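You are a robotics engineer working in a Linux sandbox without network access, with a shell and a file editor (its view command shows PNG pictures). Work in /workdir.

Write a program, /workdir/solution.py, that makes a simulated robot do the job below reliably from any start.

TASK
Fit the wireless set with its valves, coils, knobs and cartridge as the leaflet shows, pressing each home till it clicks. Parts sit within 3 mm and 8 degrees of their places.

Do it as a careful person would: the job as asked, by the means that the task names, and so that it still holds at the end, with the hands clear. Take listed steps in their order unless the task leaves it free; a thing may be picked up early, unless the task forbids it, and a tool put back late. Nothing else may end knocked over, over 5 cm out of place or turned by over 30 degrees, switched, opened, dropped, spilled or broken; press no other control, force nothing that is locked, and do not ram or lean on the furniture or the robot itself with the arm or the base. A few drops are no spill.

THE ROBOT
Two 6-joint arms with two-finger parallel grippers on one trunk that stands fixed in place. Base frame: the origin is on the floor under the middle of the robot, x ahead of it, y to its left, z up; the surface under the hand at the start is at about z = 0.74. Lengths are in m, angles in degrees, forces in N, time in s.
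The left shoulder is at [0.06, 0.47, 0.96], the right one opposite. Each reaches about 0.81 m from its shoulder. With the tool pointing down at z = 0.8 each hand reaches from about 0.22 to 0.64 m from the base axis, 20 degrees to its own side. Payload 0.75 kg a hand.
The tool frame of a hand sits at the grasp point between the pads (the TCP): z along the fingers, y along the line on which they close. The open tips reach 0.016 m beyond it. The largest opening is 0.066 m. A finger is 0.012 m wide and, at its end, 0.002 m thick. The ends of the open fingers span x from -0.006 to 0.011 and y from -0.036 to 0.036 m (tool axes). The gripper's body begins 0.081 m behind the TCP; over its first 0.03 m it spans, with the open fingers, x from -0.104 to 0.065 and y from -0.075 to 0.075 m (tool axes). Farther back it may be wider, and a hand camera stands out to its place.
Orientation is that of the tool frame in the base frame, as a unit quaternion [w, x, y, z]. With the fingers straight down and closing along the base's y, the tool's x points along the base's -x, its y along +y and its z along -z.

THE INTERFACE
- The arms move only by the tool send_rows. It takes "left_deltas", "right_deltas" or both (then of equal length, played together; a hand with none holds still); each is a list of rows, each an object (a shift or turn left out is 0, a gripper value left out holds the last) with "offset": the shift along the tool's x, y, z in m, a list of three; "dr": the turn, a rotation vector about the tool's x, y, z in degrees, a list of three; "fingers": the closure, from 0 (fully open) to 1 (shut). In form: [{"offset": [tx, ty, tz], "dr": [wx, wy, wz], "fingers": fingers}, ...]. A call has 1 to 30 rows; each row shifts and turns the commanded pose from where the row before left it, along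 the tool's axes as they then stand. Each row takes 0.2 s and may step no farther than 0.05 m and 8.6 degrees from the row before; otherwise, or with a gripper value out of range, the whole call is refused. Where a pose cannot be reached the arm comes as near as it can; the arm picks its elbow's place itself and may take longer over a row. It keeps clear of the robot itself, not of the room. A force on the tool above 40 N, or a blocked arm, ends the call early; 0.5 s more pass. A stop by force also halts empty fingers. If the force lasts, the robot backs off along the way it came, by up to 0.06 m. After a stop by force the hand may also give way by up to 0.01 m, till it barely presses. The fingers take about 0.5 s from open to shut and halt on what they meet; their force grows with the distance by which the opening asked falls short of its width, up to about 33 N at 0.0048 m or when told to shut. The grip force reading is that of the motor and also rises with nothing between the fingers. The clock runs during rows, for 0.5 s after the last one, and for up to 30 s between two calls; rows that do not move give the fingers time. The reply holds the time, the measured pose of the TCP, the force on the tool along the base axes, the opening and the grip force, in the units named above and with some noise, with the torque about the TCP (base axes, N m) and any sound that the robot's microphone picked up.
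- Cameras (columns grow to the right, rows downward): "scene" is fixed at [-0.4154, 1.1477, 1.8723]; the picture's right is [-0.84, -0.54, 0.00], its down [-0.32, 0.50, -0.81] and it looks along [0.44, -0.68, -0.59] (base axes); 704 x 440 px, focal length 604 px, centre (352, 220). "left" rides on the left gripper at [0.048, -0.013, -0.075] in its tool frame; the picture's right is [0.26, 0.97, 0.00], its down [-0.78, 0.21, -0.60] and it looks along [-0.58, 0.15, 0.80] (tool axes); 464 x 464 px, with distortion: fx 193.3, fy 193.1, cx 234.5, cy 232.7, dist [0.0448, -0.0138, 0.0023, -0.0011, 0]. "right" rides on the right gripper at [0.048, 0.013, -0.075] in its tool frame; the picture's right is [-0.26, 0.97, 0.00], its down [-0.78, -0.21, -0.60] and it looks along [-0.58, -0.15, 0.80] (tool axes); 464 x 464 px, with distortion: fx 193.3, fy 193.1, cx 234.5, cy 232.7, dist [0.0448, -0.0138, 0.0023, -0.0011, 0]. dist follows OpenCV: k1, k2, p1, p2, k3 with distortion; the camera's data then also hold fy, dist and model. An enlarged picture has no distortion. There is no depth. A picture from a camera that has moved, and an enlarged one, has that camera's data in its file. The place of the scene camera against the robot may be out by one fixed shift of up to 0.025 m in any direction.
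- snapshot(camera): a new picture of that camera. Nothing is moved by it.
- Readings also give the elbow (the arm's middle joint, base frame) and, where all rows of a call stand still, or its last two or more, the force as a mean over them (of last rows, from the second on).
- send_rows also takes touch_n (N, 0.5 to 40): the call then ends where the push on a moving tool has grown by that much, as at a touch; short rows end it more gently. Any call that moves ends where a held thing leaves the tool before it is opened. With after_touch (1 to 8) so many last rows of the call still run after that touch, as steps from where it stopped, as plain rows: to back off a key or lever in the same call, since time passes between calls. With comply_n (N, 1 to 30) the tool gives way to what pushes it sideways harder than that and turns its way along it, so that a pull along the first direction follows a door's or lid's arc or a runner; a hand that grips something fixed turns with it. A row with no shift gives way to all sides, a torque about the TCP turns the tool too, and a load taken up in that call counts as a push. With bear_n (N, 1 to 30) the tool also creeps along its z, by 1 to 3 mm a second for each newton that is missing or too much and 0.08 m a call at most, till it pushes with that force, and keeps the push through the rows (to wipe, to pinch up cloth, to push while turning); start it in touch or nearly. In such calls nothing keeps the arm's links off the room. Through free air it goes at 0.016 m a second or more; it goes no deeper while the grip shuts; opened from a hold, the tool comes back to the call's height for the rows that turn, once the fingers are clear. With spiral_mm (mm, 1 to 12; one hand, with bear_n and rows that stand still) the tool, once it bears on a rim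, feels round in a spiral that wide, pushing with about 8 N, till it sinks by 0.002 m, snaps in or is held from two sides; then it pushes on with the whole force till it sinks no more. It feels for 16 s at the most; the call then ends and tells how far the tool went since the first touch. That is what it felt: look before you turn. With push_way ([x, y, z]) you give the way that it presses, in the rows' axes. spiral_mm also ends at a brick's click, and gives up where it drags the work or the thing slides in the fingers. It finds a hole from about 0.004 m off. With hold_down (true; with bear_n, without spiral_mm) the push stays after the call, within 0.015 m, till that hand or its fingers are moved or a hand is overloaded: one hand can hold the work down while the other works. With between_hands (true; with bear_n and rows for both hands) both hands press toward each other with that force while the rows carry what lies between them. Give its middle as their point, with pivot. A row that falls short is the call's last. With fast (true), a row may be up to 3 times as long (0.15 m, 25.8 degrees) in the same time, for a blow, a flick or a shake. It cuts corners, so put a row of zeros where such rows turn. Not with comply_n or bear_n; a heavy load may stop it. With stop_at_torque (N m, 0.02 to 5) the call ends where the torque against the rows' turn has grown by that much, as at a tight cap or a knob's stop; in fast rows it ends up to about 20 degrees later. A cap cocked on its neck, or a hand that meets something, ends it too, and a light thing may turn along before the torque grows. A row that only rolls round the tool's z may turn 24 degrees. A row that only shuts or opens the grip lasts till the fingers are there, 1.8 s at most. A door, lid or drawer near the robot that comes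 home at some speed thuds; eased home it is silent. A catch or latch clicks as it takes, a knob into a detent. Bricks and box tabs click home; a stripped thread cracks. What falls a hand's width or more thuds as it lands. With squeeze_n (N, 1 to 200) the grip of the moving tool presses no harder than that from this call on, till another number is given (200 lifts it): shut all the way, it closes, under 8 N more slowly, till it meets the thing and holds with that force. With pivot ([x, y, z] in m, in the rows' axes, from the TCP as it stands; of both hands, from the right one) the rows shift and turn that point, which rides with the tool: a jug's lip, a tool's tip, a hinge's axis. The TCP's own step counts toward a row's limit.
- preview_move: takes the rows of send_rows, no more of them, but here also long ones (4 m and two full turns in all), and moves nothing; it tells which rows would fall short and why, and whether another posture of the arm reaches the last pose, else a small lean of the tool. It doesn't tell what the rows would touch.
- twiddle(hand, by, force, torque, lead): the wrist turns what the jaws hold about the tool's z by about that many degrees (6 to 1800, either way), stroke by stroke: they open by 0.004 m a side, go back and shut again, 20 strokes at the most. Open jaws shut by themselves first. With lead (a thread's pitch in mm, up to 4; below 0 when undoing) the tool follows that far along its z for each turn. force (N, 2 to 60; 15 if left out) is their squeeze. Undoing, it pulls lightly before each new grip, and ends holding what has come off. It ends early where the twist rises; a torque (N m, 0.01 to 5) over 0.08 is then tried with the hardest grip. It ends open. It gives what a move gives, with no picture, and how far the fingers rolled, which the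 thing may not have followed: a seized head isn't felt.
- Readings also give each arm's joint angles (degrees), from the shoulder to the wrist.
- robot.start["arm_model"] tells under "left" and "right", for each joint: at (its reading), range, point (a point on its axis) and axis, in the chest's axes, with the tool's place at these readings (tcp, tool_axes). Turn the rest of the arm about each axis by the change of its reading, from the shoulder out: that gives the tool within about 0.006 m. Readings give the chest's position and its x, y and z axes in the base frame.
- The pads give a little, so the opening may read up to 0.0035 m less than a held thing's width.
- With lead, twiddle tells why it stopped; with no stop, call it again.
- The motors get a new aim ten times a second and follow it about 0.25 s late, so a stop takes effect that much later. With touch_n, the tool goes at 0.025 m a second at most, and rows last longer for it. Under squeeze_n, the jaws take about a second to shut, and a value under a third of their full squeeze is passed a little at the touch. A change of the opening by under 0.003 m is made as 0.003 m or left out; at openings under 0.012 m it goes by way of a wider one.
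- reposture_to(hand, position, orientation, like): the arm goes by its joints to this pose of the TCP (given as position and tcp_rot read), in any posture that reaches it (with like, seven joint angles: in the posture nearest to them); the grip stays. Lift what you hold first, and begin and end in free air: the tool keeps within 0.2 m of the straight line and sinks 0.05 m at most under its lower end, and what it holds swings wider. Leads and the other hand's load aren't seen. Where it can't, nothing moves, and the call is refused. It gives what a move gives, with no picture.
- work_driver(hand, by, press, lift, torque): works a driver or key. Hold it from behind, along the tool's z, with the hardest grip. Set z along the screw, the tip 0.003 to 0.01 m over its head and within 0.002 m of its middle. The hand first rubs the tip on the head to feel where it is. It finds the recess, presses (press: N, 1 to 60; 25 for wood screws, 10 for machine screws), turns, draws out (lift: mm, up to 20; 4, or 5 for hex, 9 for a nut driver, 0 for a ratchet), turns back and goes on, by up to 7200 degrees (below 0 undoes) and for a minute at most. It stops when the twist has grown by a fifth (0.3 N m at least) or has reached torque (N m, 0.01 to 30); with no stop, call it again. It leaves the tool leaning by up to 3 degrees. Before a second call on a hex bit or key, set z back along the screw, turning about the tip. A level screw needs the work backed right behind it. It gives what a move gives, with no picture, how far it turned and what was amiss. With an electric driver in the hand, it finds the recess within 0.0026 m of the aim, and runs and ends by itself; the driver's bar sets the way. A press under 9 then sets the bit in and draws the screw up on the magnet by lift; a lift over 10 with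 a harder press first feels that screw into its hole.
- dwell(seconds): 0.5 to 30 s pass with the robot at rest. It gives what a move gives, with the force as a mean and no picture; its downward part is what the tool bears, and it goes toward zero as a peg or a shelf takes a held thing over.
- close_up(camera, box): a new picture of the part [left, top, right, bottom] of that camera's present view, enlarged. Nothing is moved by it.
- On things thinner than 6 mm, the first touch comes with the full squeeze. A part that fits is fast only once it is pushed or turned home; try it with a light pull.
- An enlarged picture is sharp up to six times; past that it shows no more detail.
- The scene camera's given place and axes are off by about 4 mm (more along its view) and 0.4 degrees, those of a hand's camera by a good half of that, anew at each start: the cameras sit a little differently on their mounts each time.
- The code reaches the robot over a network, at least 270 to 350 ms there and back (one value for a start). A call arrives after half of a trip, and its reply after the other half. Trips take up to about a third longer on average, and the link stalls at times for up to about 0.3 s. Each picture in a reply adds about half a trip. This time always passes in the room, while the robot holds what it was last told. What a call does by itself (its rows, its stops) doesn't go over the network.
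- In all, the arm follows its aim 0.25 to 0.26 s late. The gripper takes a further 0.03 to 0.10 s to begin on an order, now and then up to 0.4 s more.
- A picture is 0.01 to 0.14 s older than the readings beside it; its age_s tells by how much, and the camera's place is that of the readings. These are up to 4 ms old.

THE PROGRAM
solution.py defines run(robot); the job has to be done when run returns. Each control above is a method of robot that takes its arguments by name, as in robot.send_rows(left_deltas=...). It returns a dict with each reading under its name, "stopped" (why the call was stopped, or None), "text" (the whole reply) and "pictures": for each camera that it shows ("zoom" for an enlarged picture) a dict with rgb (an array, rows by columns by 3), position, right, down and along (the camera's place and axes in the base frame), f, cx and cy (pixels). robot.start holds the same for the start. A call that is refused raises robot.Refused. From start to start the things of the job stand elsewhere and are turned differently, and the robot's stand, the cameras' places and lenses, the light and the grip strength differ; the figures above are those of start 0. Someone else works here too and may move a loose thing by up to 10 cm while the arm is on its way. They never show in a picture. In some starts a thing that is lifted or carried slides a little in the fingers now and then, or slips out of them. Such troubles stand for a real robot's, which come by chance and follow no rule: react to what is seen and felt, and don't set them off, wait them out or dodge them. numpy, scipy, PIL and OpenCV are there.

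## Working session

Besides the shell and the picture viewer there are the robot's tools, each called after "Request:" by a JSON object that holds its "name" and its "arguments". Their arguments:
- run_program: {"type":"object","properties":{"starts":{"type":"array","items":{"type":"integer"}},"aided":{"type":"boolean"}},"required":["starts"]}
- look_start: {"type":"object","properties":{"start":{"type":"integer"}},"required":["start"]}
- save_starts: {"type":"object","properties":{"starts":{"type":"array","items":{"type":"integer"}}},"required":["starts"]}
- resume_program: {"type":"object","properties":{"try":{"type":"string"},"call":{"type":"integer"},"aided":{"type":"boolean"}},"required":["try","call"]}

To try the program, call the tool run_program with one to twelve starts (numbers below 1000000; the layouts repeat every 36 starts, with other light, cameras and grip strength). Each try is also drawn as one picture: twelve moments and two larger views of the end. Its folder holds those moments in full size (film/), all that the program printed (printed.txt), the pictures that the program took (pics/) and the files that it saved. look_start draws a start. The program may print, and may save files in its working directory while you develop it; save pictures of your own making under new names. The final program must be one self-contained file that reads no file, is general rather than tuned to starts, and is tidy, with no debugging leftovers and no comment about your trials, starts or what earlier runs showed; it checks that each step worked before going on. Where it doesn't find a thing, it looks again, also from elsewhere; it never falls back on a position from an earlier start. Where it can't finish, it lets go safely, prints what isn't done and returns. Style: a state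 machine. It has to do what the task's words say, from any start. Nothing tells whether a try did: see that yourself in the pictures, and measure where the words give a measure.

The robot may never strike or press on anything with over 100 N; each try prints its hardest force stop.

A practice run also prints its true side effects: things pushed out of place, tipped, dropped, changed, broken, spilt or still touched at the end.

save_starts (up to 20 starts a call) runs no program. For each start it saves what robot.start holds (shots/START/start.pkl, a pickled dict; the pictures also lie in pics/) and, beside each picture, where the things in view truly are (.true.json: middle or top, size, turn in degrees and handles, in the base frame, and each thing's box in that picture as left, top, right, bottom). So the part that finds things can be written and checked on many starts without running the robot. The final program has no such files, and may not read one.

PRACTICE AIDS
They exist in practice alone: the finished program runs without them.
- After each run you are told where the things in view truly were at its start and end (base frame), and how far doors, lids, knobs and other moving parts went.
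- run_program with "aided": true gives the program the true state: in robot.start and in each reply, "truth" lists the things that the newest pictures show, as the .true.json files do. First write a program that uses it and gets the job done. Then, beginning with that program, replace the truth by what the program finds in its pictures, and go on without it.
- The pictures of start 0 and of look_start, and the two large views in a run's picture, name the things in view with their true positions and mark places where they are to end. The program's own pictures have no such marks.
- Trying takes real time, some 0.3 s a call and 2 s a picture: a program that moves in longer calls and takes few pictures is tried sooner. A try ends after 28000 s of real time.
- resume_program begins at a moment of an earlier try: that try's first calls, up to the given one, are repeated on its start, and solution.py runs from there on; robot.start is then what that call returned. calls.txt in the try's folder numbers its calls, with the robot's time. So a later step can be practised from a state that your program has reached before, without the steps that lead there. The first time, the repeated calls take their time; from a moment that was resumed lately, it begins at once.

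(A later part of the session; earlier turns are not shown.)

View /workdir/v/m.png

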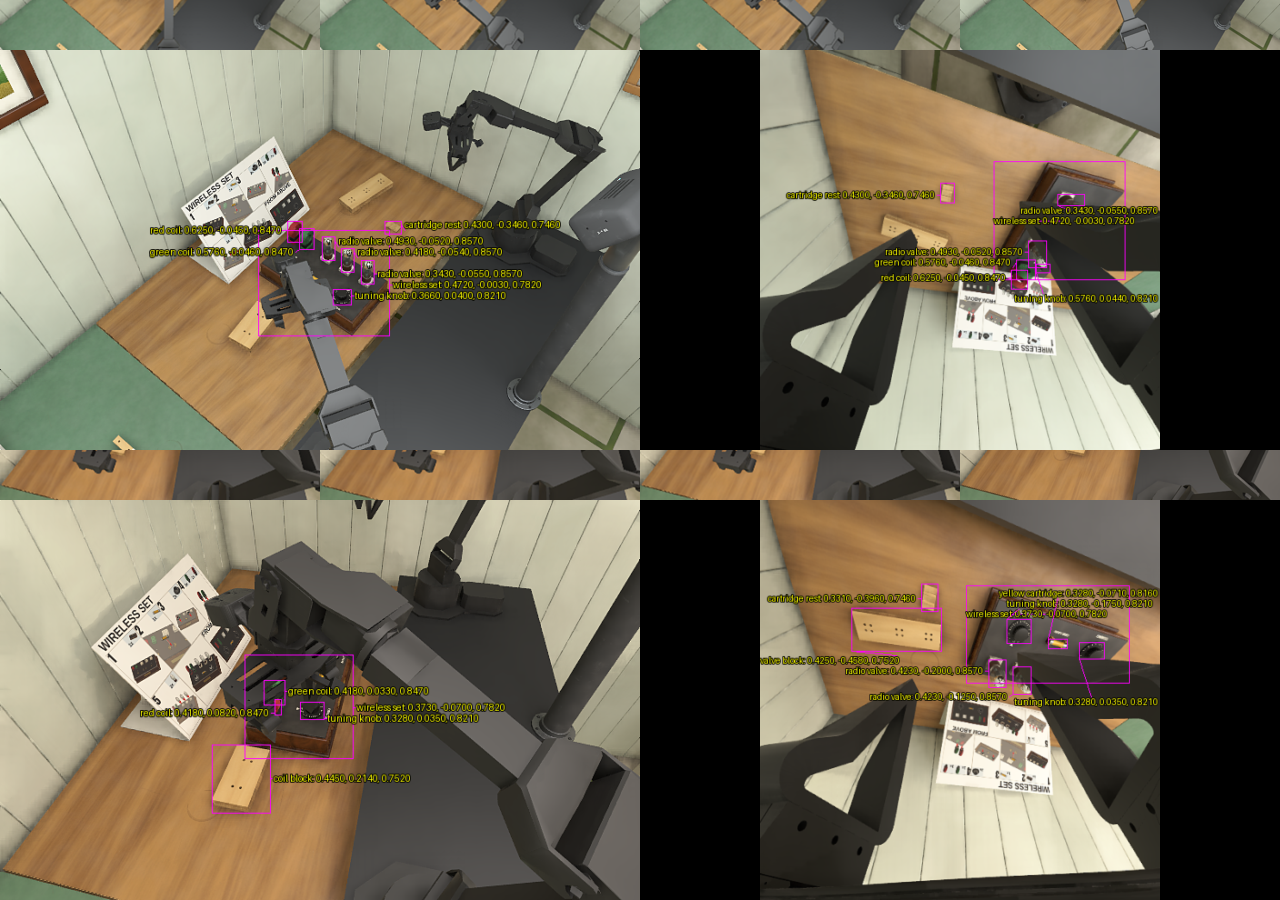

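```bash
cd /workdir && grep -n -E "MOVE|TROUBLE|bounds|^   [a-z ]+ \[.*\] [01]\.[0-9]+ *$|valve \[" runs/056_start81/trace.txt | grep -v "   h \|block\|stray" | cut -c1-130 | head -90; cat src/f_plan.py
```

```text
4:bounds [ 170.  830. -700.  500.]
17:  measure 11 valve [ 595.  -166.   754.3] merit 0.70 
18:  measure 12 valve [ 642.  -135.4  756.4] merit 0.39 
19:  measure 13 valve [ 653.6 -169.6  758.3] merit 0.03 
20:bounds [ 170.   830.  -700.   437.5]
30:bounds [ 170.   892.5 -700.   437.5]
41:  measure 29 valve [174.9 395.7 758.1] merit 0.00 
42:  measure 30 valve [170.2 451.8 758. ] merit 0.06 
43:bounds [ 170.   892.5 -700.   437.5]
57:  measure 42 valve [ 649.5 -130.   755.6] merit 0.28 
58:  measure 43 valve [ 644.7 -164.8  755.7] merit 0.07 
59:bounds [ 137.5  892.5 -700.   437.5]
71:  measure 53 valve [ 647.3 -115.1  757.3] merit 0.03 
72:bounds [ 137.5  892.5 -700.   437.5]
85:  measure 64 valve [ 382.9 -596.4  756.4] merit 0.88 
86:bounds [ 137.5  882.5 -752.5  437.5]
97:  measure 73 valve [ 163.4 -628.2  759. ] merit 0.00 
98:  measure 74 valve [ 167.6 -558.3  757.6] merit 0.00 
99:bounds [ 177.5  882.5 -747.5  437.5] 
102:   leaflet [ 771.2 -149.9  875.1] 0.89 
103:   valve [ 382.9 -596.4  756.4] 0.88 
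104:   knob [607.6  -4.1 749.8] 0.88 
105:   cartridge rest [ 377.6 -448.4  743.5] 0.85 
106:   red coil [374.1 275.3 750.2] 0.78 
107:   green coil [274.9 106.2 748.1] 0.76 
108:   valve [ 607.9 -157.5  754.3] 0.70 
109:   knob [ 250.3 -108.4  750.2] 0.61 
110:   cartridge [ 615.9 -254.6  743.8] 0.52
153:bounds [ 177.5  882.5 -747.5  437.5] 
156:   leaflet [ 769.7 -146.7  875.8] 0.89 
157:   valve [ 383.6 -595.3  756. ] 0.88 
158:   knob [604.7  -1.5 749.1] 0.88 
159:   cartridge rest [ 377.4 -447.1  743. ] 0.85 
160:   red coil [370.4 276.9 749.5] 0.78 
161:   green coil [271.8 107.5 747.9] 0.76 
162:   valve [ 605.5 -154.9  753.3] 0.70 
163:   knob [ 248.8 -107.5  750. ] 0.61 
164:   cartridge [ 615.2 -251.8  744.1] 0.52
167:MOVE cartridge right 0.8 [ 615.2 -251.8  744.1] 
226:MOVE knob left 5.8 [604.7  -1.5 749.1] drag [-12.2  68.9   0. ]
241:  measure 125 valve [ 604.8 -135.   755.6] merit 0.05 known
249:MOVE knob left 7.7 [606.9  -0.9 752.1] drag [-12.2  68.9   0. ]
263:  measure 138 valve [ 612.8 -135.6  757.4] merit 0.05 known
271:MOVE knob right 8.5 [605.9  -1.2 751.4] drag [ 12.2 -68.9   0. ]
288:  measure 154 valve [ 603.6 -152.7  758.3] merit 0.67 known
289:  measure 155 valve [ 619.4 -108.4  756.4] merit 0.20 
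290:  measure 156 valve [ 583.4 -171.1  756. ] merit 0.01 known
298:MOVE knob right 7.9 [609.2 -63.2 750. ] transfer
306:  measure 168 valve [ 635.2 -107.5  762. ] merit 0.20 
307:  measure 169 valve [ 614.2 -131.4  756.2] merit 0.10 known
330:MOVE knob right 0.0 [ 443.8 -521.6  752.8] 
341:  measure 184 valve [ 381.2 -595.1  758.3] merit 0.89 known
388:MOVE knob right 0.0 [ 248.9 -106.6  750.3] 
465:MOVE green coil left 0.1 [270.8 108.1 747.6] 
492:  measure 262 valve [382.1 255.  757.8] merit 0.00 
537:MOVE red coil left 0.0 [369.7 277.4 749.2] 
550:  measure 292 valve [344.1 267.4 758.2] merit 0.02 
599:MOVE valve right 3.6 [ 603.6 -152.7  758.3] transfer
611:  measure 321 valve [ 605.9 -150.1  758.4] merit 0.60 known
612:  measure 322 valve [ 581.1 -165.   758.3] merit 0.03 known
613:  measure 323 valve [ 605.1 -152.6  760.6] merit 0.61 known
617:  measure 324 valve [ 605.1 -152.6  760.6] merit 0.55 known
623:TROUBLE no place to put the valve
638:  measure 327 valve [266.  -86.3 759.7] merit 0.67 known
641:MOVE valve right 0.1 [266.  -86.3 759.7] 
653:  measure 338 valve [265.2 -84.9 757. ] merit 0.77 known
654:  measure 339 valve [265.1 -85.  757.1] merit 0.77 known
658:  measure 340 valve [265.5 -85.3 757. ] merit 0.78 known
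710:MOVE valve right 0.0 [ 381.2 -595.1  758.3] 
722:  measure 369 valve [ 596.8 -589.3  758.3] merit 0.04 
723:  measure 370 valve [ 580.  -632.8  758. ] merit 0.03 
724:  measure 371 valve [ 380.3 -592.6  761.7] merit 0.78 known
728:  measure 372 valve [ 381.1 -593.1  760.7] merit 0.80 known
1041:  measure 539 valve [ 855.4 -397.4  757.5] merit 0.01 
1066:  measure 560 valve [ 634.4 -614.4  757.9] merit 0.68 
1067:  measure 561 valve [ 599.4 -613.   757.1] merit 0.05 known
1070:MOVE valve right 0.7 [ 634.4 -614.4  757.9] 
1081:  measure 571 valve [ 630.5 -614.8  761.1] merit 0.78 known
1082:  measure 572 valve [ 596.7 -612.2  757.2] merit 0.10 
1083:  measure 573 valve [ 630.2 -615.1  761.8] merit 0.80 known
1087:  measure 574 valve [ 631.9 -615.4  761.4] merit 0.78 known


# ---------------------------------------------------------------- planning

# Balls that cover the hand: x, y, z and radius in mm, and the side with whose finger the ball moves.
FINGER_BALLS = [(a * x, b * y, z, r, b) for a in (-1, 1) for b in (-1, 1)
                for x, y, z, r in [(4, 1, 14, 2), (5, 2, 9, 3), (6, 3, 3, 4), (8, 6, -10, 6),
                                   (13, 8, -25, 8), (18, 13, -45, 12), (18, 15, -65, 14)]]
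BODY_BALLS = ([(x, y, -93, 13, 0) for x in (-10, 10) for y in (-64, -35, 0, 35, 64)]
              + [(x, y, z, 14, 0) for x, z in ((-64, -122), (-92, -118), (-98, -130), (-72, -138)) for y in (-13, 13)]
              + [(54, y, -83, 16, 0) for y in (-10, 10)]
              + [(-6, 0, -125, 32, 0), (0, 0, -160, 38, 0), (0, 0, -200, 38, 0)])
HAND_BALLS = np.array(FINGER_BALLS + BODY_BALLS, float) * (MM, MM, MM, MM, 0.5)
STAND = [slab((-800, 185), (-1000, 1000), (500, 847))] + [drum(90, (500, 1020), (60, y)) for y in (-470, 470)]
PARKED = np.array([0, -20, 95, 0, 100, 0]) * DEG
FINGERTIPS = np.array([0, 0, 16 * MM])
HOVER = 55 * MM
TRANSFER_COST, DRAG_COST = 2.0, 2.5


class Room:
    """The things and walls that the arm has to keep clear of."""

    def __init__(self, bodies, bounds):
        self.bounds = bounds
        self.solids = [(inverse(T @ where), half, radius) for kind, T in bodies for where, half, radius in kind.bulk]
        self.solids += [(inverse(where), half, radius) for where, half, radius in STAND]

    def gaps(self, points):
        """Distances from points to the nearest thing or wall, up to 0.1 m."""
        flat = points.reshape(-1, 3)
        gap = np.minimum(np.minimum(self.bounds[1] - flat[:, 0], flat[:, 1] - self.bounds[2]), 0.1)
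        for back, half, radius in self.solids:
            over = np.abs(apply(back, flat)) - half
            near = np.flatnonzero(np.maximum(np.maximum(over[:, 0], over[:, 1]), over[:, 2]) < 0.1 + radius)
            over = over[near]
            side = norm(np.maximum(over[:, :2], 0)) + np.minimum(over[:, :2].max(1), 0) - radius
            over = np.stack([side, over[:, 2]], 1)
            gap[near] = np.minimum(gap[near], norm(np.maximum(over, 0)) + np.minimum(over.max(1), 0))
        return gap.reshape(points.shape[:-1])

    def clearance(self, arm, q, width, load=np.zeros((0, 4))):
        """The least gap round the arm at each set of joint angles; the fingertips may come near what is below."""
        T, elbow, wrist, _ = links(arm.shoulder, q)
        balls = np.vstack([HAND_BALLS[:, :4], load])
        points = np.concatenate([apply(T, balls[:, :3]), np.linspace(wrist, elbow, 5, axis=1)[:, 1:]], 1)
        points[:, :len(HAND_BALLS)] += HAND_BALLS[:, 4:] * (T[:, :3, 1] * np.reshape(width, (-1, 1)))[:, None]
        radii = np.r_[balls[:, 3], 0.035, 0.035, 0.04, 0.05]
        points[..., 2] += 5 * MM * (radii < 5 * MM)
        return (np.minimum(self.gaps(points), points[..., 2] - TABLE_Z + 1 * MM) - radii).min(1)

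    def cost(self, arm, grips, width, way, lengths):
        """What speaks against reaching each of these tool poses along its way; infinite where it cannot be done."""
        q = solve(arm.shoulder, moved(grips[..., None, :, :], way[..., None, :] * np.array(lengths)[:, None]))
        margin = joint_margin(q - arm.errors[:6]).min(-1)
        usable = ((margin > 0) & (grips[..., 2, 2] < -0.15)
                  & (np.nan_to_num(np.abs(np.diff(q, axis=-2))).max((-1, -2)) < 40 * DEG))
        widths = np.repeat(np.broadcast_to(np.minimum(width, OPEN), usable.shape)[usable], len(lengths))
        lots = zip(batches(q[usable].reshape(-1, 6), 1500), batches(widths, 1500))
        gap = np.concatenate([self.clearance(arm, *lot) for lot in lots]).reshape(-1, len(lengths)).min(1)
        cost = np.full(usable.shape, np.inf)
        cost[usable] = (np.where(gap > -6 * MM, np.clip(1 - gap / (9 * MM), 0, None) ** 2 * 4, np.inf)
                        + np.clip(1 - margin[usable] / (15 * DEG), 0, None) ** 2)
        for T in arm.mishaps:
            cost += (norm(grips[..., :3, 3] - T[:3, 3]) < 0.08) & (likeness_of_turns(grips, T) > np.cos(18 * DEG))
        return cost

    def route(self, arm, goal, width, load=np.zeros((0, 4))):
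        """Joint angles by which the arm gets to the goal, lifted on the way as far as is needed."""
        lifts = np.array([(0, a, b, 0, 0, 0) for a, b in ((0, 0), (-8, 5), (-16, 10), (-28, 20), (-45, 35))]) * DEG
        paths = np.array([(arm.q, arm.q + a, goal + b, goal) for a in lifts for b in lifts])
        paths[:, 1:3, 1:3] = np.clip(paths[:, 1:3, 1:3], (-55 * DEG, 0), (np.pi, Q_HIGH[2]))
        q = np.concatenate([np.linspace(paths[:, k], paths[:, k + 1], count, axis=1)
                            for k, count in enumerate((5, 24, 5))], 1)
        gap = self.clearance(arm, q.reshape(-1, 6), width, load).reshape(q.shape[:2])
        steps = np.abs(np.diff(q, axis=1)).max(-1)
        risk = np.sum(np.clip(1 - gap[:, 1:] / (45 * MM), 0, None) ** 3 * (steps + 0.01), 1)
        return paths[np.argmin(100 * risk + steps.sum(1))][1:]


def way_up(grips):
    """The way that leads up from a grip without either finger crossing what is between them."""
    return unit(UP - grips[..., 2, 1:2] * grips[..., :3, 1])


def pick_costs(room, arm, kind, T):
    """For each grip, the cost of taking a part at this pose so, and the opening to come with."""
    grips, widths = T @ kind.grips, kind.widths
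    way = way_up(grips)
    roomy, tight = (room.cost(arm, grips, widths + 2 * slack, way, (0, 12 * MM, 30 * MM, HOVER))
                    for slack in (9 * MM, 4 * MM))
    cost = np.minimum(roomy, tight + 1) + 3 * grips[..., 2, 1] ** 2
    for side in (-1, 1):
        tips = apply(kind.grips, FINGERTIPS) + side * (widths[:, None] / 2 + 4 * MM) * kind.grips[..., :3, 1]
        above = tips + HOVER * way @ T[:3, :3]
        cost[kind.shape.first_hit(above.reshape(-1, 3), tips.reshape(-1, 3))[0].reshape(cost.shape) < 1] = np.inf
    return cost, np.minimum(widths + 2 * np.where(roomy <= tight + 1, 9 * MM, 4 * MM), OPEN)


def spot_costs(room, arm, grips, width):
    """The cost of taking or leaving a part with these tool poses."""
    return room.cost(arm, grips, width + 20 * MM, way_up(grips), (0, HOVER)) + 3 * grips[..., 2, 1] ** 2


def steepening(ways, angles):
    """Turns that tip these directions towards straight down, by these angles at most."""
    angles = np.clip(angles, 0, np.arccos(np.clip(-ways[..., 2], -1, 1)))
    vectors = unit(np.cross(ways, -UP)) * angles[..., None]
    return Rotation.from_rotvec(vectors.reshape(-1, 3)).as_matrix().reshape(angles.shape + (3, 3))


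def touching(R, point):
    """Tool poses with these turns and the fingertips at this point."""
    return pose(R, point - R @ FINGERTIPS)


def drag_path(arm, T, way):
    """Tool poses that draw the fingertips along this way; the tool stands up as it comes nearer."""
    tips = apply(T, FINGERTIPS)[..., None, :] + np.linspace(0, way, 5)
    reach = norm((tips - arm.shoulder)[..., :2])
    return touching(steepening(T[..., None, :3, 2], (reach[..., :1] - reach) * 130 * DEG) @ T[..., None, :3, :3], tips)


def releases(room, arm, kind, spots, grip, width):
    """Tool poses that leave a part on these spots, aslant where the tool would lean too far, and their costs."""
    way = (spots @ grip)[:, :3, 2]
    slant = np.clip(np.arccos(np.clip(-way[:, 2], -1, 1)) - 55 * DEG, 0, None)
    goals = moved(kind.resting(steepening(way, slant) @ spots[:, :3, :3]), apply(spots, kind.middle) * (1, 1, 0)) @ grip
    tight = np.clip(1 - room.gaps(apply(spots, kind.balls[:, :3])).min(1) / 0.05, 0, None)
    return goals, spot_costs(room, arm, goals, width) + (slant / (30 * DEG)) ** 2 + 3 * tight ** 2


def seat_costs(room, arm, grips, width, place):
    """The cost of pressing with these tool poses: the shoulder needs room to push, the camera a clear sight."""
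    cost = room.cost(arm, grips, width + 12 * MM, UP, (0, 20 * MM, HOVER))
    usable = np.isfinite(cost)
    shoulder = solve(arm.shoulder, grips[usable])[:, 1] - arm.errors[1]
    eyes = (grips[usable] @ arm.mount)[:, None, None, :3, 3] + box((0,), (0,), (0.015, 0.05))[:, None]
    lines = np.linspace(eyes, place[:3, 3] + box((-0.012, 0.012), (-0.012, 0.012), (0.005,)), 12)[1:-1]
    blocked = (room.gaps(lines) < 0).any(0).mean((1, 2))
    cost[usable] += np.clip((shoulder - 59 * DEG) / (4 * DEG), 0, None) ** 2 + 4 * blocked
    return cost


class Move:
    """One part to be taken by one arm, either to its seat or to a spot from which it can be taken better."""

    def __init__(self, cost, thing, arm, index, opening, seat, spot=None):
        self.cost, self.thing, self.arm, self.opening, self.seat, self.spot = cost, thing, arm, opening, seat, spot
        self.grip, self.width = thing.kind.grips[index], thing.kind.widths[index[1]]
        self.tries, self.setbacks, self.rethought = 0, 0, 0
        self.bias, self.drift = np.zeros(3), np.zeros(3)
        self.radio, self.entered = None, False


class Drag:
    """A part to be drawn along the table by the fingertips, from the tool pose goal and by the shift way."""

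    def __init__(self, cost, thing, arm, goal, way):
        self.cost, self.thing, self.arm, self.way = cost, thing, arm, way
        self.touch = moved(goal, -thing.middle)


class Planner:
    """Chooses the next move of a step so that all its parts can still be fitted."""

    def __init__(self, scene, arms, things, seats):
        self.scene, self.arms, self.things, self.seats = scene, arms, things, seats
        self.picks, self.seatings = {thing: self.picking(thing, scene.room(without=thing)) for thing in things}, {}
        self.late_picks = {thing: self.picking(thing, scene.room(without=things, filled=seats))
                           for thing in things if len(things) > 1}

    def picking(self, thing, room):
        """For each arm, the costs and openings of all grips."""
        return np.array([pick_costs(room, arm, thing.kind, thing.T) for arm in self.arms])

    def seating(self, seat, filled=frozenset()):
        """For each arm and grip, the cost at this seat once the filled ones are taken."""
        if (seat, filled) not in self.seatings:
            room = self.scene.room(without=self.things, filled=filled)
            kind, place = seat.kind, self.scene.place_of(seat)
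            costs, fit = np.full((len(self.arms), 1, len(kind.costs)), np.inf), np.isfinite(kind.costs)
            costs[:, 0, fit] = [seat_costs(room, arm, place @ kind.grips[:, fit], kind.widths[fit], place).min(0)
                                for arm in self.arms]
            self.seatings[seat, filled] = costs + kind.costs
        return self.seatings[seat, filled]

    def sequence(self, things, filled=frozenset()):
        """The least cost of fitting these things, and the first thing and seat of that order."""
        options = [(0.0 if not things or len(filled) == len(self.seats) else 1e4, None, None)]
        for thing in things:
            for seat in self.seats:
                if seat.kind is thing.kind and seat not in filled:
                    pick = (self.late_picks if filled else self.picks)[thing][:, 0]
                    cost = (self.seating(seat, filled) + np.minimum(pick, pick.min() + TRANSFER_COST)).min()
                    rest = self.sequence([t for t in things if t is not thing], filled | {seat})[0]
                    options.append((min(cost, 30) * (1 - 0.02 * len(things)) + rest, thing, seat))
        return min(options, key=lambda option: option[0])

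    def next_move(self, begun=None):
        """The best move; grips like that of a move already begun are preferred."""
        _, thing, seat = self.sequence(self.things)
        pick, opening = self.picks[thing][:, 0], self.picks[thing][:, 1]
        if begun:
            turn = likeness_of_turns(thing.T @ thing.kind.grips, begun.arm.tool)
            change = np.array([np.where(arm is begun.arm, np.minimum(1 - turn, 0.1) * 8, 1) for arm in self.arms])
            pick += change * (1 + 3 * begun.rethought)
        total = pick + self.seating(seat)
        best = np.unravel_index(total.argmin(), total.shape)
        moves = [Move(total[best], thing, self.arms[best[0]], best[1:], opening[best], seat)]
        if total[best] > pick.min() + self.seating(seat).min() + TRANSFER_COST:
            moves += self.transfers(thing, seat)
        if pick.min() > DRAG_COST and not begun:
            moves += self.drags(thing, TRANSFER_COST + self.seating(seat).min())
        move = min(moves, key=lambda move: move.cost)
        move.rethought = begun.rethought + 1 if begun else 0
        return move

    def onward(self, room, kind, spots, seat):
        """The cost of getting a part from each of these spots to its seat, if need be by way of one more spot."""
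        onward = np.full(len(spots), np.inf)
        for arm, costs in zip(self.arms, self.seating(seat)[:, 0]):
            for g in np.r_[np.argsort(costs)[:5], some(np.flatnonzero(np.isinf(kind.costs)), 12)]:
                grips = spots[:, None] @ kind.grips[:, g]
                top = grips[np.arange(len(spots)), np.argmin(grips[..., 2, 2] + np.abs(grips[..., 2, 1]), 1)]
                askew = pose(turns(2, (-8, 8))[:, None] @ top[:, :3, :3], top[:, :3, 3])
                rest = min(costs[g], costs.min() + TRANSFER_COST + 1)
                onward = np.minimum(onward, rest + spot_costs(room, arm, askew, kind.widths[g]).max(0))
        return onward

    def transfers(self, thing, seat):
        """Moves that lay the thing down where it can be taken better."""
        kind, room = thing.kind, self.scene.room(without=thing)
        spots = self.scene.free_spots(room, kind)
        onward, moves = self.onward(room, kind, spots, seat), []
        spots, onward = spots[onward < 20], onward[onward < 20]
        for arm, (pick, opening) in zip(self.arms, self.picks[thing]) if len(spots) else ():
            costs = pick.min(0)
            for g in np.union1d(np.argsort(costs)[:12], some(np.flatnonzero(costs < costs.min() + 1), 24)):
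                best = pick[:, g].argmin(), g
                if np.isfinite(costs[g]):
                    grip = kind.grips[best]
                    turned = spots @ kind.symmetry[np.argmin((spots[0] @ kind.symmetry @ grip)[:, 2, 2].round(2))]
                    total = (TRANSFER_COST + costs[g] + onward + 0.5 * norm(spots[:, :3, 3] - thing.T[:3, 3])
                             + releases(room, arm, kind, turned, grip, kind.widths[g])[1])
                    moves.append(Move(total.min(), thing, arm, best, opening[best], seat, turned[total.argmin()]))
        return moves

    @staticmethod
    def touches(room, arm, point):
        """The best tool poses with the fingertips at this point, or short of it if need be, and by how much."""
        nudges = combined(*(turns(axis, (-6, -2, 2, 6)) for axis in range(3)))
        every = combined(pointing((0, 15, 27, 35, 42, 47, 52)), all_round(24))
        for short in np.array([0, 4, 8, 12, 16]) * MM:
            tip = point + short * unit(arm.shoulder - point)
            coarse = every[np.argsort(room.cost(arm, touching(every, tip), 0, UP, (0, 20 * MM, HOVER)))[:30]]
            R = np.vstack([coarse, combined(coarse, nudges)])
            costs = room.cost(arm, touching(R, tip), 0, UP, (0, 20 * MM, HOVER))
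            if costs.min() < 3 + short / (2 * MM):
                break
        return touching(np.vstack([coarse, R[np.argsort(costs)[:20]]]), tip), short

    def drags(self, thing, onward):
        """Moves that draw the thing to where the fingers can get round it.

        What rolls is touched on its back slope and needs twice the stroke. An arm is loath to try where it has failed.
        """
        room, kind, moves = self.scene.room(without=thing), thing.kind, []
        outline = apply(thing.T, kind.shape.corners[::5])
        point, height, _, rolls = kind.handle
        tip, axis = apply(thing.T, point) + height * UP, unit(thing.T[:3, kind.axis] * (1, 1, 0))
        if outline[:, 2].max() > tip[2] + 12 * MM:
            return []
        starts = [self.touches(room, arm, tip) for arm in self.arms]
        lengths = np.array([0.024 if rolls else 0.035, 0.07, 0.11, 0.17])
        for way in (all_round(18)[:, None, 0] * lengths[:, None]).reshape(-1, 3):
            gaps = room.gaps(outline + np.linspace(0, way, 9)[:, None]).min(1)
            clear = gaps.min() >= min(gaps[0], 6 * MM) - 1 * MM and gaps[-1] >= 8 * MM
            if not clear or not self.scene.on_table(outline + way, 0.02):
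                continue
            after = min(pick_costs(room, arm, kind, moved(thing.T, way))[0].min() for arm in self.arms)
            rolling = (way - axis * (axis @ way)) * rolls
            behind = -0.72 * height * rolling / norm(way)
            behind[2] = np.sqrt(height ** 2 - behind @ behind) - height
            for arm, (goals, short) in zip(self.arms, starts):
                goals = moved(goals, behind)
                costs = room.cost(arm, drag_path(arm, goals, way + rolling), 0, UP, (0, 20 * MM)).max(1)
                effort = DRAG_COST + (short / (5 * MM)) ** 2 + 8 * norm(way) + 40 * norm(way - 0.6 * rolling) * rolls
                failures = sum(norm(place - thing.middle) < 15 * MM for place in arm.drags)
                total = effort + 2 * failures + costs.min() + after + onward
                moves.append(Drag(total, thing, arm, goals[costs.argmin()], way + rolling))
        return moves


def cheapest(arms, goals, costs_for):
    """The arm and the one of these tool poses that cost least."""
    costs = np.array([costs_for(arm) for arm in arms])
    which, index = np.unravel_index(costs.argmin(), costs.shape)
    return (arms[which], goals[index]) if np.isfinite(costs.min()) else (None, None)


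def pointing(leans):
    """Turns of the tool that lean by these angles, all round."""
    return combined(turns(2, range(0, 360, 15)), [leaning(lean) for lean in leans])


def lookout(scene, arms, point, variant):
    """An arm and tool pose from which the camera sees a point; the variants look from different sides."""
    R, room = pointing((0, 15, 30, 45)), scene.room()
    goals = np.concatenate([pose(R, point - distance * R[:, :, 2]) for distance in (0.15, 0.2, 0.26)])
    wish = unit(rot(2, 2.1 * variant)[0] * 0.5 * (variant > 0) - UP)
    costs = norm(goals[:, :3, 2] - wish) + norm(goals[:, :3, 3] - point)
    return cheapest(arms, goals, lambda arm: costs + room.cost(arm, goals, OPEN, UP, (-0.07, 0, 0.02))
                    + 0.1 * np.nan_to_num(norm(solve(arm.shoulder, goals) - PARKED)))


def push_pose(scene, arms, seat):
    """An arm and tool pose whose fingertips rest on top of the part in this seat."""
    R, place, kind = pointing((0, 10, 20, 30, 40, 50, 60)), scene.place_of(seat), seat.kind
    goals, room = place @ touching(R, kind.top), scene.room(without=seat.thing)
    askew = 1 + R[:, 2, 2] + (2 * R[:, 0, 1] ** 2 if kind is CARTRIDGE else 0)
    arm, goal = cheapest(arms, goals, lambda arm: seat_costs(room, arm, goals, 0, place) + 3 * askew)
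    if not arm:
        raise Trouble(f"no way to push the {kind.name}")
    return arm, goal


def lay_pose(scene, arm, thing, move):
    """The tool pose at which to let go of the held part."""
    room = scene.room(without=thing)
    spots = scene.free_spots(room, thing.kind) if move.spot is None else move.spot[None]
    spots = (spots[:, None] @ thing.kind.symmetry).reshape(-1, 4, 4)
    goals, costs = releases(room, arm, thing.kind, spots, inverse(thing.local), move.width)
    if not np.isfinite(costs).any():
        move.spot = None
        raise Trouble(f"no place to put the {thing.kind.name}")
    return goals[np.argmin(costs + norm(goals[:, :3, 3] - thing.middle))]
```

Request:
{"name": "run_program", "arguments": {"starts": [92,93,94,95,96,97,98,99]}}

```text
start 92: the program ran to its end; ended at 1184 s after 763 calls; force stops 0; side effects: none; picture: runs/057_start92/film.png
truly, at the start (base frame, m): wireless set middle [0.402, -0.089, 0.782], turned -91.0 degrees; radio valve middle [0.26, -0.372, 0.758], turned -73.0 degrees; radio valve middle [0.548, -0.341, 0.758], turned -2.0 degrees; radio valve middle [0.4, -0.498, 0.758], turned 161.0 degrees; red coil middle [0.442, 0.312, 0.749], turned -81.0 degrees; green coil middle [0.244, -0.006, 0.749], turned -81.0 degrees; tuning knob middle [0.208, 0.103, 0.751], turned 4.0 degrees; tuning knob middle [0.227, 0.267, 0.751], turned 27.0 degrees; yellow cartridge middle [0.258, -0.495, 0.746], turned 47.0 degrees; cartridge rest middle [0.33, -0.396, 0.746], turned -90.0 degrees; coil block middle [0.389, 0.235, 0.752], turned -79.0 degrees; valve block middle [0.479, -0.446, 0.752], turned -83.0 degrees; leaflet middle [0.665, -0.034, 0.873], turned -97.0 degrees
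truly, at the end (base frame, m): wireless set middle [0.402, -0.089, 0.782], turned -91.0 degrees; radio valve middle [0.451, -0.219, 0.857], turned 179.0 degrees; radio valve middle [0.451, -0.144, 0.857], turned 179.0 degrees; red coil middle [0.448, 0.063, 0.847], turned 89.0 degrees; green coil middle [0.448, 0.014, 0.847], turned 90.0 degrees; tuning knob middle [0.356, -0.193, 0.821], turned 92.0 degrees; tuning knob middle [0.358, 0.016, 0.821], turned 14.0 degrees; yellow cartridge middle [0.357, -0.089, 0.816], turned -91.0 degrees; cartridge rest middle [0.33, -0.396, 0.746], turned -90.0 degrees; coil block middle [0.388, 0.235, 0.752], turned -79.0 degrees

start 93: the program ran to its end; ended at 2480 s after 1427 calls; force stops 1, the hardest at 40 N; side effects: none; picture: runs/057_start93/film.png
truly, at the start (base frame, m): wireless set middle [0.409, -0.101, 0.782], turned 83.0 degrees; radio valve middle [0.359, -0.454, 0.758], turned 90.0 degrees; radio valve middle [0.481, -0.416, 0.758], turned -161.0 degrees; radio valve middle [0.603, -0.298, 0.758], turned -127.0 degrees; red coil middle [0.471, 0.389, 0.749], turned 36.0 degrees; green coil middle [0.366, 0.177, 0.749], turned 164.0 degrees; tuning knob middle [0.421, 0.323, 0.751], turned 6.0 degrees; tuning knob middle [0.641, 0.043, 0.751], turned 137.0 degrees; yellow cartridge middle [0.694, -0.395, 0.746], turned 168.0 degrees; cartridge rest middle [0.43, -0.396, 0.746], turned -90.0 degrees; coil block middle [0.545, 0.214, 0.752], turned -90.0 degrees; valve block middle [0.54, -0.431, 0.752], turned -90.0 degrees
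truly, at the end (base frame, m): wireless set middle [0.409, -0.101, 0.782], turned 83.0 degrees; radio valve middle [0.367, -0.04, 0.857], turned 173.0 degrees; radio valve middle [0.285, 0.192, 0.79], turned -130.0 degrees; radio valve middle [0.357, -0.114, 0.857], turned 173.0 degrees; red coil middle [0.345, -0.246, 0.847], turned 82.0 degrees; green coil middle [0.352, -0.197, 0.847], turned 84.0 degrees; tuning knob middle [0.467, -0.002, 0.821], turned -172.0 degrees; tuning knob middle [0.441, -0.211, 0.821], turned -128.0 degrees; yellow cartridge middle [0.454, -0.106, 0.816], turned -97.0 degrees; cartridge rest middle [0.43, -0.396, 0.746], turned -90.0 degrees
Giving up: a part cannot be found.
Not done: a valve is not pressed home.

start 94: the program ran to its end; ended at 1025 s after 725 calls; force stops 0; side effects: none; picture: runs/057_start94/film.png
truly, at the start (base frame, m): wireless set middle [0.423, -0.082, 0.782], turned 0.0 degrees; radio valve middle [0.503, -0.366, 0.758], turned 152.0 degrees; radio valve middle [0.658, -0.428, 0.757], turned -52.0 degrees; radio valve middle [0.318, -0.407, 0.758], turned 69.0 degrees; red coil middle [0.287, 0.323, 0.749], turned -89.0 degrees; green coil middle [0.341, 0.214, 0.749], turned 40.0 degrees; tuning knob middle [0.464, 0.098, 0.751], turned -35.0 degrees; tuning knob middle [0.377, 0.357, 0.751], turned -81.0 degrees; yellow cartridge middle [0.547, -0.216, 0.746], turned -176.0 degrees; cartridge rest middle [0.38, -0.346, 0.746], turned -90.0 degrees; valve block middle [0.563, -0.397, 0.752], turned -92.0 degrees; coil block middle [0.495, 0.264, 0.752], turned -90.0 degrees
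truly, at the end (base frame, m): wireless set middle [0.423, -0.082, 0.782], turned 0.0 degrees; radio valve middle [0.403, -0.032, 0.857], turned 0.0 degrees; radio valve middle [0.553, -0.032, 0.857], turned 180.0 degrees; radio valve middle [0.478, -0.032, 0.857], turned -90.0 degrees; red coil middle [0.271, -0.037, 0.847], turned 178.0 degrees; green coil middle [0.32, -0.037, 0.847], turned 179.0 degrees; tuning knob middle [0.318, -0.127, 0.821], turned -5.0 degrees; tuning knob middle [0.528, -0.127, 0.821], turned -35.0 degrees; yellow cartridge middle [0.424, -0.127, 0.816], turned 180.0 degrees; cartridge rest middle [0.38, -0.346, 0.746], turned -90.0 degrees

start 95: the program ran to its end; ended at 1235 s after 884 calls; force stops 0; side effects: none; picture: runs/057_start95/film.png
truly, at the start (base frame, m): wireless set middle [0.459, -0.055, 0.782], turned 84.0 degrees; radio valve middle [0.318, -0.306, 0.758], turned 118.0 degrees; radio valve middle [0.318, -0.375, 0.758], turned 175.0 degrees; radio valve middle [0.704, -0.456, 0.758], turned -41.0 degrees; red coil middle [0.489, 0.395, 0.749], turned -139.0 degrees; green coil middle [0.561, 0.374, 0.749], turned -3.0 degrees; tuning knob middle [0.303, 0.23, 0.751], turned -83.0 degrees; tuning knob middle [0.344, 0.333, 0.751], turned 130.0 degrees; yellow cartridge middle [0.637, -0.525, 0.746], turned -69.0 degrees; coil block middle [0.495, 0.264, 0.752], turned -90.0 degrees
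truly, at the end (base frame, m): wireless set middle [0.459, -0.055, 0.782], turned 84.0 degrees; radio valve middle [0.422, 0.079, 0.857], turned -96.0 degrees; radio valve middle [0.415, 0.005, 0.857], turned 174.0 degrees; red coil middle [0.399, -0.202, 0.847], turned 83.0 degrees; green coil middle [0.404, -0.153, 0.847], turned 84.0 degrees; tuning knob middle [0.493, -0.164, 0.821], turned -7.0 degrees; tuning knob middle [0.514, 0.045, 0.821], turned -146.0 degrees; yellow cartridge middle [0.504, -0.06, 0.816], turned 84.0 degrees; cartridge rest middle [0.38, -0.346, 0.746], turned -90.0 degrees; valve block middle [0.49, -0.381, 0.752], turned -90.0 degrees

start 96: the program ran to its end; ended at 1303 s after 883 calls; force stops 0; side effects: none; picture: runs/057_start96/film.png
truly, at the start (base frame, m): wireless set middle [0.442, -0.029, 0.782], turned 88.0 degrees; radio valve middle [0.377, -0.347, 0.765], turned -178.0 degrees; radio valve middle [0.666, -0.362, 0.758], turned 1.0 degrees; radio valve middle [0.326, -0.408, 0.758], turned 156.0 degrees; red coil middle [0.392, 0.229, 0.749], turned 112.0 degrees; green coil middle [0.591, 0.323, 0.749], turned -8.0 degrees; tuning knob middle [0.254, 0.286, 0.751], turned 169.0 degrees; tuning knob middle [0.363, 0.375, 0.751], turned -83.0 degrees; yellow cartridge middle [0.284, -0.101, 0.746], turned 113.0 degrees; cartridge rest middle [0.395, -0.361, 0.746], turned -123.0 degrees; coil block middle [0.51, 0.286, 0.752], turned -79.0 degrees
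truly, at the end (base frame, m): wireless set middle [0.442, -0.029, 0.782], turned 88.0 degrees; radio valve middle [0.397, 0.103, 0.857], turned -92.0 degrees; radio valve middle [0.391, -0.047, 0.857], turned 88.0 degrees; radio valve middle [0.394, 0.028, 0.857], turned 178.0 degrees; red coil middle [0.39, -0.179, 0.847], turned 87.0 degrees; green coil middle [0.392, -0.13, 0.847], turned 88.0 degrees; tuning knob middle [0.491, 0.074, 0.821], turned -103.0 degrees; tuning knob middle [0.482, -0.136, 0.821], turned 179.0 degrees; yellow cartridge middle [0.487, -0.031, 0.817], turned -92.0 degrees; cartridge rest middle [0.401, -0.362, 0.746], turned -124.0 degrees

start 97: the program ran to its end; ended at 1704 s after 1210 calls; force stops 0; side effects: none; picture: runs/057_start97/film.png
truly, at the start (base frame, m): wireless set middle [0.429, -0.141, 0.782], turned -92.0 degrees; radio valve middle [0.394, -0.519, 0.758], turned -110.0 degrees; radio valve middle [0.287, -0.405, 0.758], turned 169.0 degrees; radio valve middle [0.586, -0.331, 0.758], turned -157.0 degrees; red coil middle [0.576, -0.091, 0.749], turned -46.0 degrees; green coil middle [0.356, 0.296, 0.749], turned -61.0 degrees; tuning knob middle [0.611, 0.111, 0.751], turned 66.0 degrees; tuning knob middle [0.31, 0.175, 0.751], turned 157.0 degrees; yellow cartridge middle [0.399, -0.397, 0.746], turned -165.0 degrees; coil block middle [0.495, 0.164, 0.752], turned -90.0 degrees; cartridge rest middle [0.38, -0.446, 0.746], turned -90.0 degrees; valve block middle [0.49, -0.481, 0.752], turned -90.0 degrees
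truly, at the end (base frame, m): wireless set middle [0.429, -0.141, 0.782], turned -92.0 degrees; radio valve middle [0.477, -0.197, 0.857], turned 88.0 degrees; radio valve middle [0.475, -0.272, 0.857], turned -92.0 degrees; radio valve middle [0.479, -0.122, 0.857], turned 178.0 degrees; red coil middle [0.478, 0.01, 0.847], turned 89.0 degrees; green coil middle [0.477, -0.039, 0.847], turned 89.0 degrees; tuning knob middle [0.387, -0.034, 0.821], turned -2.0 degrees; tuning knob middle [0.381, -0.244, 0.821], turned 60.0 degrees; yellow cartridge middle [0.384, -0.139, 0.817], turned -92.0 degrees; cartridge rest middle [0.38, -0.446, 0.746], turned -90.0 degrees

start 98: the program ran to its end; ended at 1080 s after 740 calls; force stops 0; side effects: none; picture: runs/057_start98/film.png
truly, at the start (base frame, m): wireless set middle [0.473, -0.079, 0.782], turned -91.0 degrees; radio valve middle [0.633, -0.555, 0.758], turned -2.0 degrees; radio valve middle [0.378, -0.359, 0.759], turned -39.0 degrees; radio valve middle [0.429, -0.528, 0.758], turned -113.0 degrees; red coil middle [0.567, 0.327, 0.749], turned 148.0 degrees; green coil middle [0.656, 0.243, 0.749], turned 33.0 degrees; tuning knob middle [0.462, 0.193, 0.751], turned 58.0 degrees; tuning knob middle [0.298, 0.202, 0.751], turned 0.0 degrees; yellow cartridge middle [0.666, -0.356, 0.746], turned 41.0 degrees; cartridge rest middle [0.433, -0.398, 0.746], turned -91.0 degrees
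truly, at the end (base frame, m): wireless set middle [0.473, -0.079, 0.782], turned -91.0 degrees; radio valve middle [0.52, -0.21, 0.857], turned 89.0 degrees; radio valve middle [0.522, -0.135, 0.857], turned 179.0 degrees; radio valve middle [0.523, -0.06, 0.857], turned 179.0 degrees; red coil middle [0.52, 0.072, 0.847], turned 90.0 degrees; green coil middle [0.52, 0.023, 0.847], turned 89.0 degrees; tuning knob middle [0.43, 0.027, 0.821], turned -17.0 degrees; tuning knob middle [0.426, -0.183, 0.821], turned -92.0 degrees; yellow cartridge middle [0.428, -0.078, 0.816], turned 89.0 degrees; cartridge rest middle [0.433, -0.399, 0.746], turned -91.0 degrees

start 99: the program ran to its end; ended at 1395 s after 1007 calls; force stops 1, the hardest at 46 N; side effects: none; picture: runs/057_start99/film.png
truly, at the start (base frame, m): wireless set middle [0.39, -0.046, 0.782], turned -90.0 degrees; radio valve middle [0.563, -0.262, 0.758], turned -57.0 degrees; radio valve middle [0.369, -0.368, 0.758], turned 17.0 degrees; radio valve middle [0.407, -0.54, 0.758], turned 84.0 degrees; red coil middle [0.232, 0.001, 0.749], turned -118.0 degrees; green coil middle [0.304, 0.407, 0.749], turned 71.0 degrees; tuning knob middle [0.229, 0.184, 0.751], turned -106.0 degrees; tuning knob middle [0.316, 0.34, 0.751], turned -72.0 degrees; yellow cartridge middle [0.34, -0.427, 0.746], turned -23.0 degrees; cartridge rest middle [0.33, -0.346, 0.746], turned -90.0 degrees; valve block middle [0.426, -0.381, 0.752], turned -93.0 degrees; coil block middle [0.445, 0.264, 0.752], turned -90.0 degrees
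truly, at the end (base frame, m): wireless set middle [0.39, -0.046, 0.782], turned -90.0 degrees; radio valve middle [0.44, -0.101, 0.857], turned -180.0 degrees; radio valve middle [0.44, -0.026, 0.857], turned -180.0 degrees; radio valve middle [0.44, -0.176, 0.857], turned -180.0 degrees; red coil middle [0.435, 0.106, 0.847], turned 90.0 degrees; green coil middle [0.435, 0.057, 0.847], turned 90.0 degrees; tuning knob middle [0.345, 0.059, 0.821], turned 150.0 degrees; tuning knob middle [0.345, -0.151, 0.821], turned 165.0 degrees; yellow cartridge middle [0.345, -0.046, 0.816], turned 90.0 degrees; cartridge rest middle [0.33, -0.346, 0.746], turned -90.0 degrees; valve block middle [0.428, -0.38, 0.752], turned -93.0 degrees; coil block middle [0.445, 0.264, 0.752], turned -90.0 degrees
```

```bash
cd /workdir; ./sm.py 057 | cut -c1-400; grep -n -E "MOVE|TROUBLE|reply" runs/057_start93/trace.txt | cut -c1-200 | tail -30; grep -n -B12 -A3 "TROUBLE" runs/057_start99/trace.txt | cut -c1-200 | head -60
```

```text
057_start92  Crep* Klep* Klep* >Gl_ Glep* >Rl_ Rlep* >Vreppp* >Vr_ Vrepp* Vrep* I cpu175 | 
057_start93  Crep×4(z1. m0.67 no)P(z5.5 m0.74 no) ~Kl~S >Kl_ Klepp* Kreeppp*(z-0.2 m0.47) Rlee* Gleepp* Vreepp*(z3.3 m0.45) Vreepp* >Vr !right arm was stopped:  2 (right hand): force on tool passed its limit! >Vr_ >VlS×58 cpu616 | Giving up: a part cannot be found. / Not done: a valve is not pressed home.
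057_start94  Crep* >Kl_ Kle* Krepp* Glep* Rlep* ~Vr~S Vreepp* Vrepp* Vreeppp* I cpu113 | 
057_start95  Crepp* >Kl_ Klep* Kreepp* >Rl_ Rle×7pp* Glep* Vrepeep* Vrep* Vreeppp* I cpu118 | 
057_start96  Crep* >Kl_ Kreppp* Klepp* Rlep* >Gl_ Glep* ~Vr~S Vreeppp* Vreeppp* Vr_ >Vr_ Vreepp* I cpu150 | 
057_start97  Cre* Kre×6p×4* Klep* Gle* >Rr_ Rlep* Vreeep* Vreeppeepp* Vreepeepepepeepepepepep_ Vreeppepp* I(z3.4 m0.54)(z3.2 m0.53) cpu159 | 
057_start98  Crepp(z2.5 m0.82 no)P(z6.5 m0.62 no) Krepp* Klepp* >Gl_ Glep* Rlep* >Vr_ Vreepp*(z3.1 m0.61) Vrepp*(z3.2 m0.53) Vreepp* I(z-3.3 m0.80) cpu118 | 
057_start99  Cr !cartridge has moved! CrS Creppp(z-1.5 m0.63 no)P(z0.8 m0.56 no) Kleppp* Klepp* Glep* >Rl_ Rleeepp* Vr !right arm was stopped:  2 (right hand): force on tool passed its limit! Vreepepepp* Vrepeppp*(z0. m0.47) Vreeeppp* I(z3.3 m0.45) cpu164 | 
143:MOVE cartridge right 1.2 [ 693.7 -406.3  744. ] 
217:  reply ['heard: snap']
224:MOVE knob left 5.6 [646.6  36.4 750. ] drag [-35.   60.6   0. ]
238:MOVE knob left 9.5 [644.9  35.1 749.7] transfer
264:MOVE knob left 0.1 [429.  318.1 752.2] 
316:  reply ['heard: snap']
326:MOVE knob right 0.0 [285.  -13.6 751.1] 
400:  reply ['heard: snap']
412:MOVE red coil left 4.5 [479.4 382.9 750.7] 
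463:  reply ['heard: snap']
473:MOVE green coil left 0.7 [372.2 173.8 750. ] 
540:  reply ['heard: snap']
550:MOVE valve right 0.2 [ 604.7 -305.5  758.8] 
619:  reply ['heard: snap']
629:MOVE valve right 0.0 [ 357.7 -457.9  757.5] 
703:  reply ['heard: snap']
712:MOVE valve right 6.1 [ 480.2 -423.2  757.9] transfer
726:  reply ['stopped in row 2 (right hand): the force on the tool passed its limit at 40 N (the readings are from after the stop); the commanded pose is now the measured one']
727:TROUBLE the right arm was stopped: stopped in row 2 (right hand): the force on the tool passed its limit at 40 N (the readings are from after the stop); the commanded pose is now the measured one
731:MOVE valve right 8.2 [ 475.1 -423.5  755.8] transfer
765:MOVE valve left 2.0 [289.9 187.4 791.1] transfer
161-  measure 96 cartridge rest [ 336.1 -344.3  742. ] merit 0.87 known
162-  measure 97 cartridge rest [ 550.  -494.5  743.5] merit 0.00 
163-  measure 98 cartridge [ 346.4 -425.8  745.3] merit 0.79 known
164-  measure 99 knob [ 374.7 -359.8  750.4] merit 0.05 
165-  measure 100 knob [ 387.  -377.7  751.8] merit 0.00 
166-  measure 101 valve [ 375.3 -363.6  755.4] merit 0.58 known
167-  measure 102 cartridge [ 346.9 -425.9  745.5] merit 0.79 known
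168-  planner 1
169-   grip right 2.3 opening 19 tilt 21 True
170-STATE grasp t=124
171-  measure 103 cartridge [ 346.9 -425.9  745.5] merit 0.00 known
172-  loosely 0.00
173:TROUBLE the cartridge has moved
174-STATE recover t=135
175-STATE plan t=139
176-  planner 2
--
595-  measure 304 valve block [ 491.5 -250.4  751.6] merit 0.03 
596-  measure 305 valve block [ 499.2 -321.2  755.4] merit 0.19 
597-  measure 306 knob [ 589.6 -247.2  752.3] merit 0.01 
598-  measure 307 knob [ 382.5 -382.5  751.5] merit 0.00 
599-  measure 308 knob [ 578.5 -270.5  751.5] merit 0.00 
600-  measure 309 valve [ 373.2 -366.5  755.4] merit 0.69 known
601-  measure 310 valve [ 373.5 -366.3  754.9] merit 0.69 known
602-  planner 16
603-   grip right 7.0 opening 56 tilt 52 True
604-STATE grasp t=753
605-  measure 311 valve [ 373.8 -365.6  754.6] merit 0.67 known
606-  reply ['stopped in row 2 (right hand): the force on the tool passed its limit at 46 N (the readings are from after the stop); the commanded pose is now the measured one']
607:TROUBLE the right arm was stopped: stopped in row 2 (right hand): the force on the tool passed its limit at 46 N (the readings are from after the stop); the commanded pose is now the measured one
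608-STATE recover t=768
609-STATE plan t=773
610-  planner 17
```

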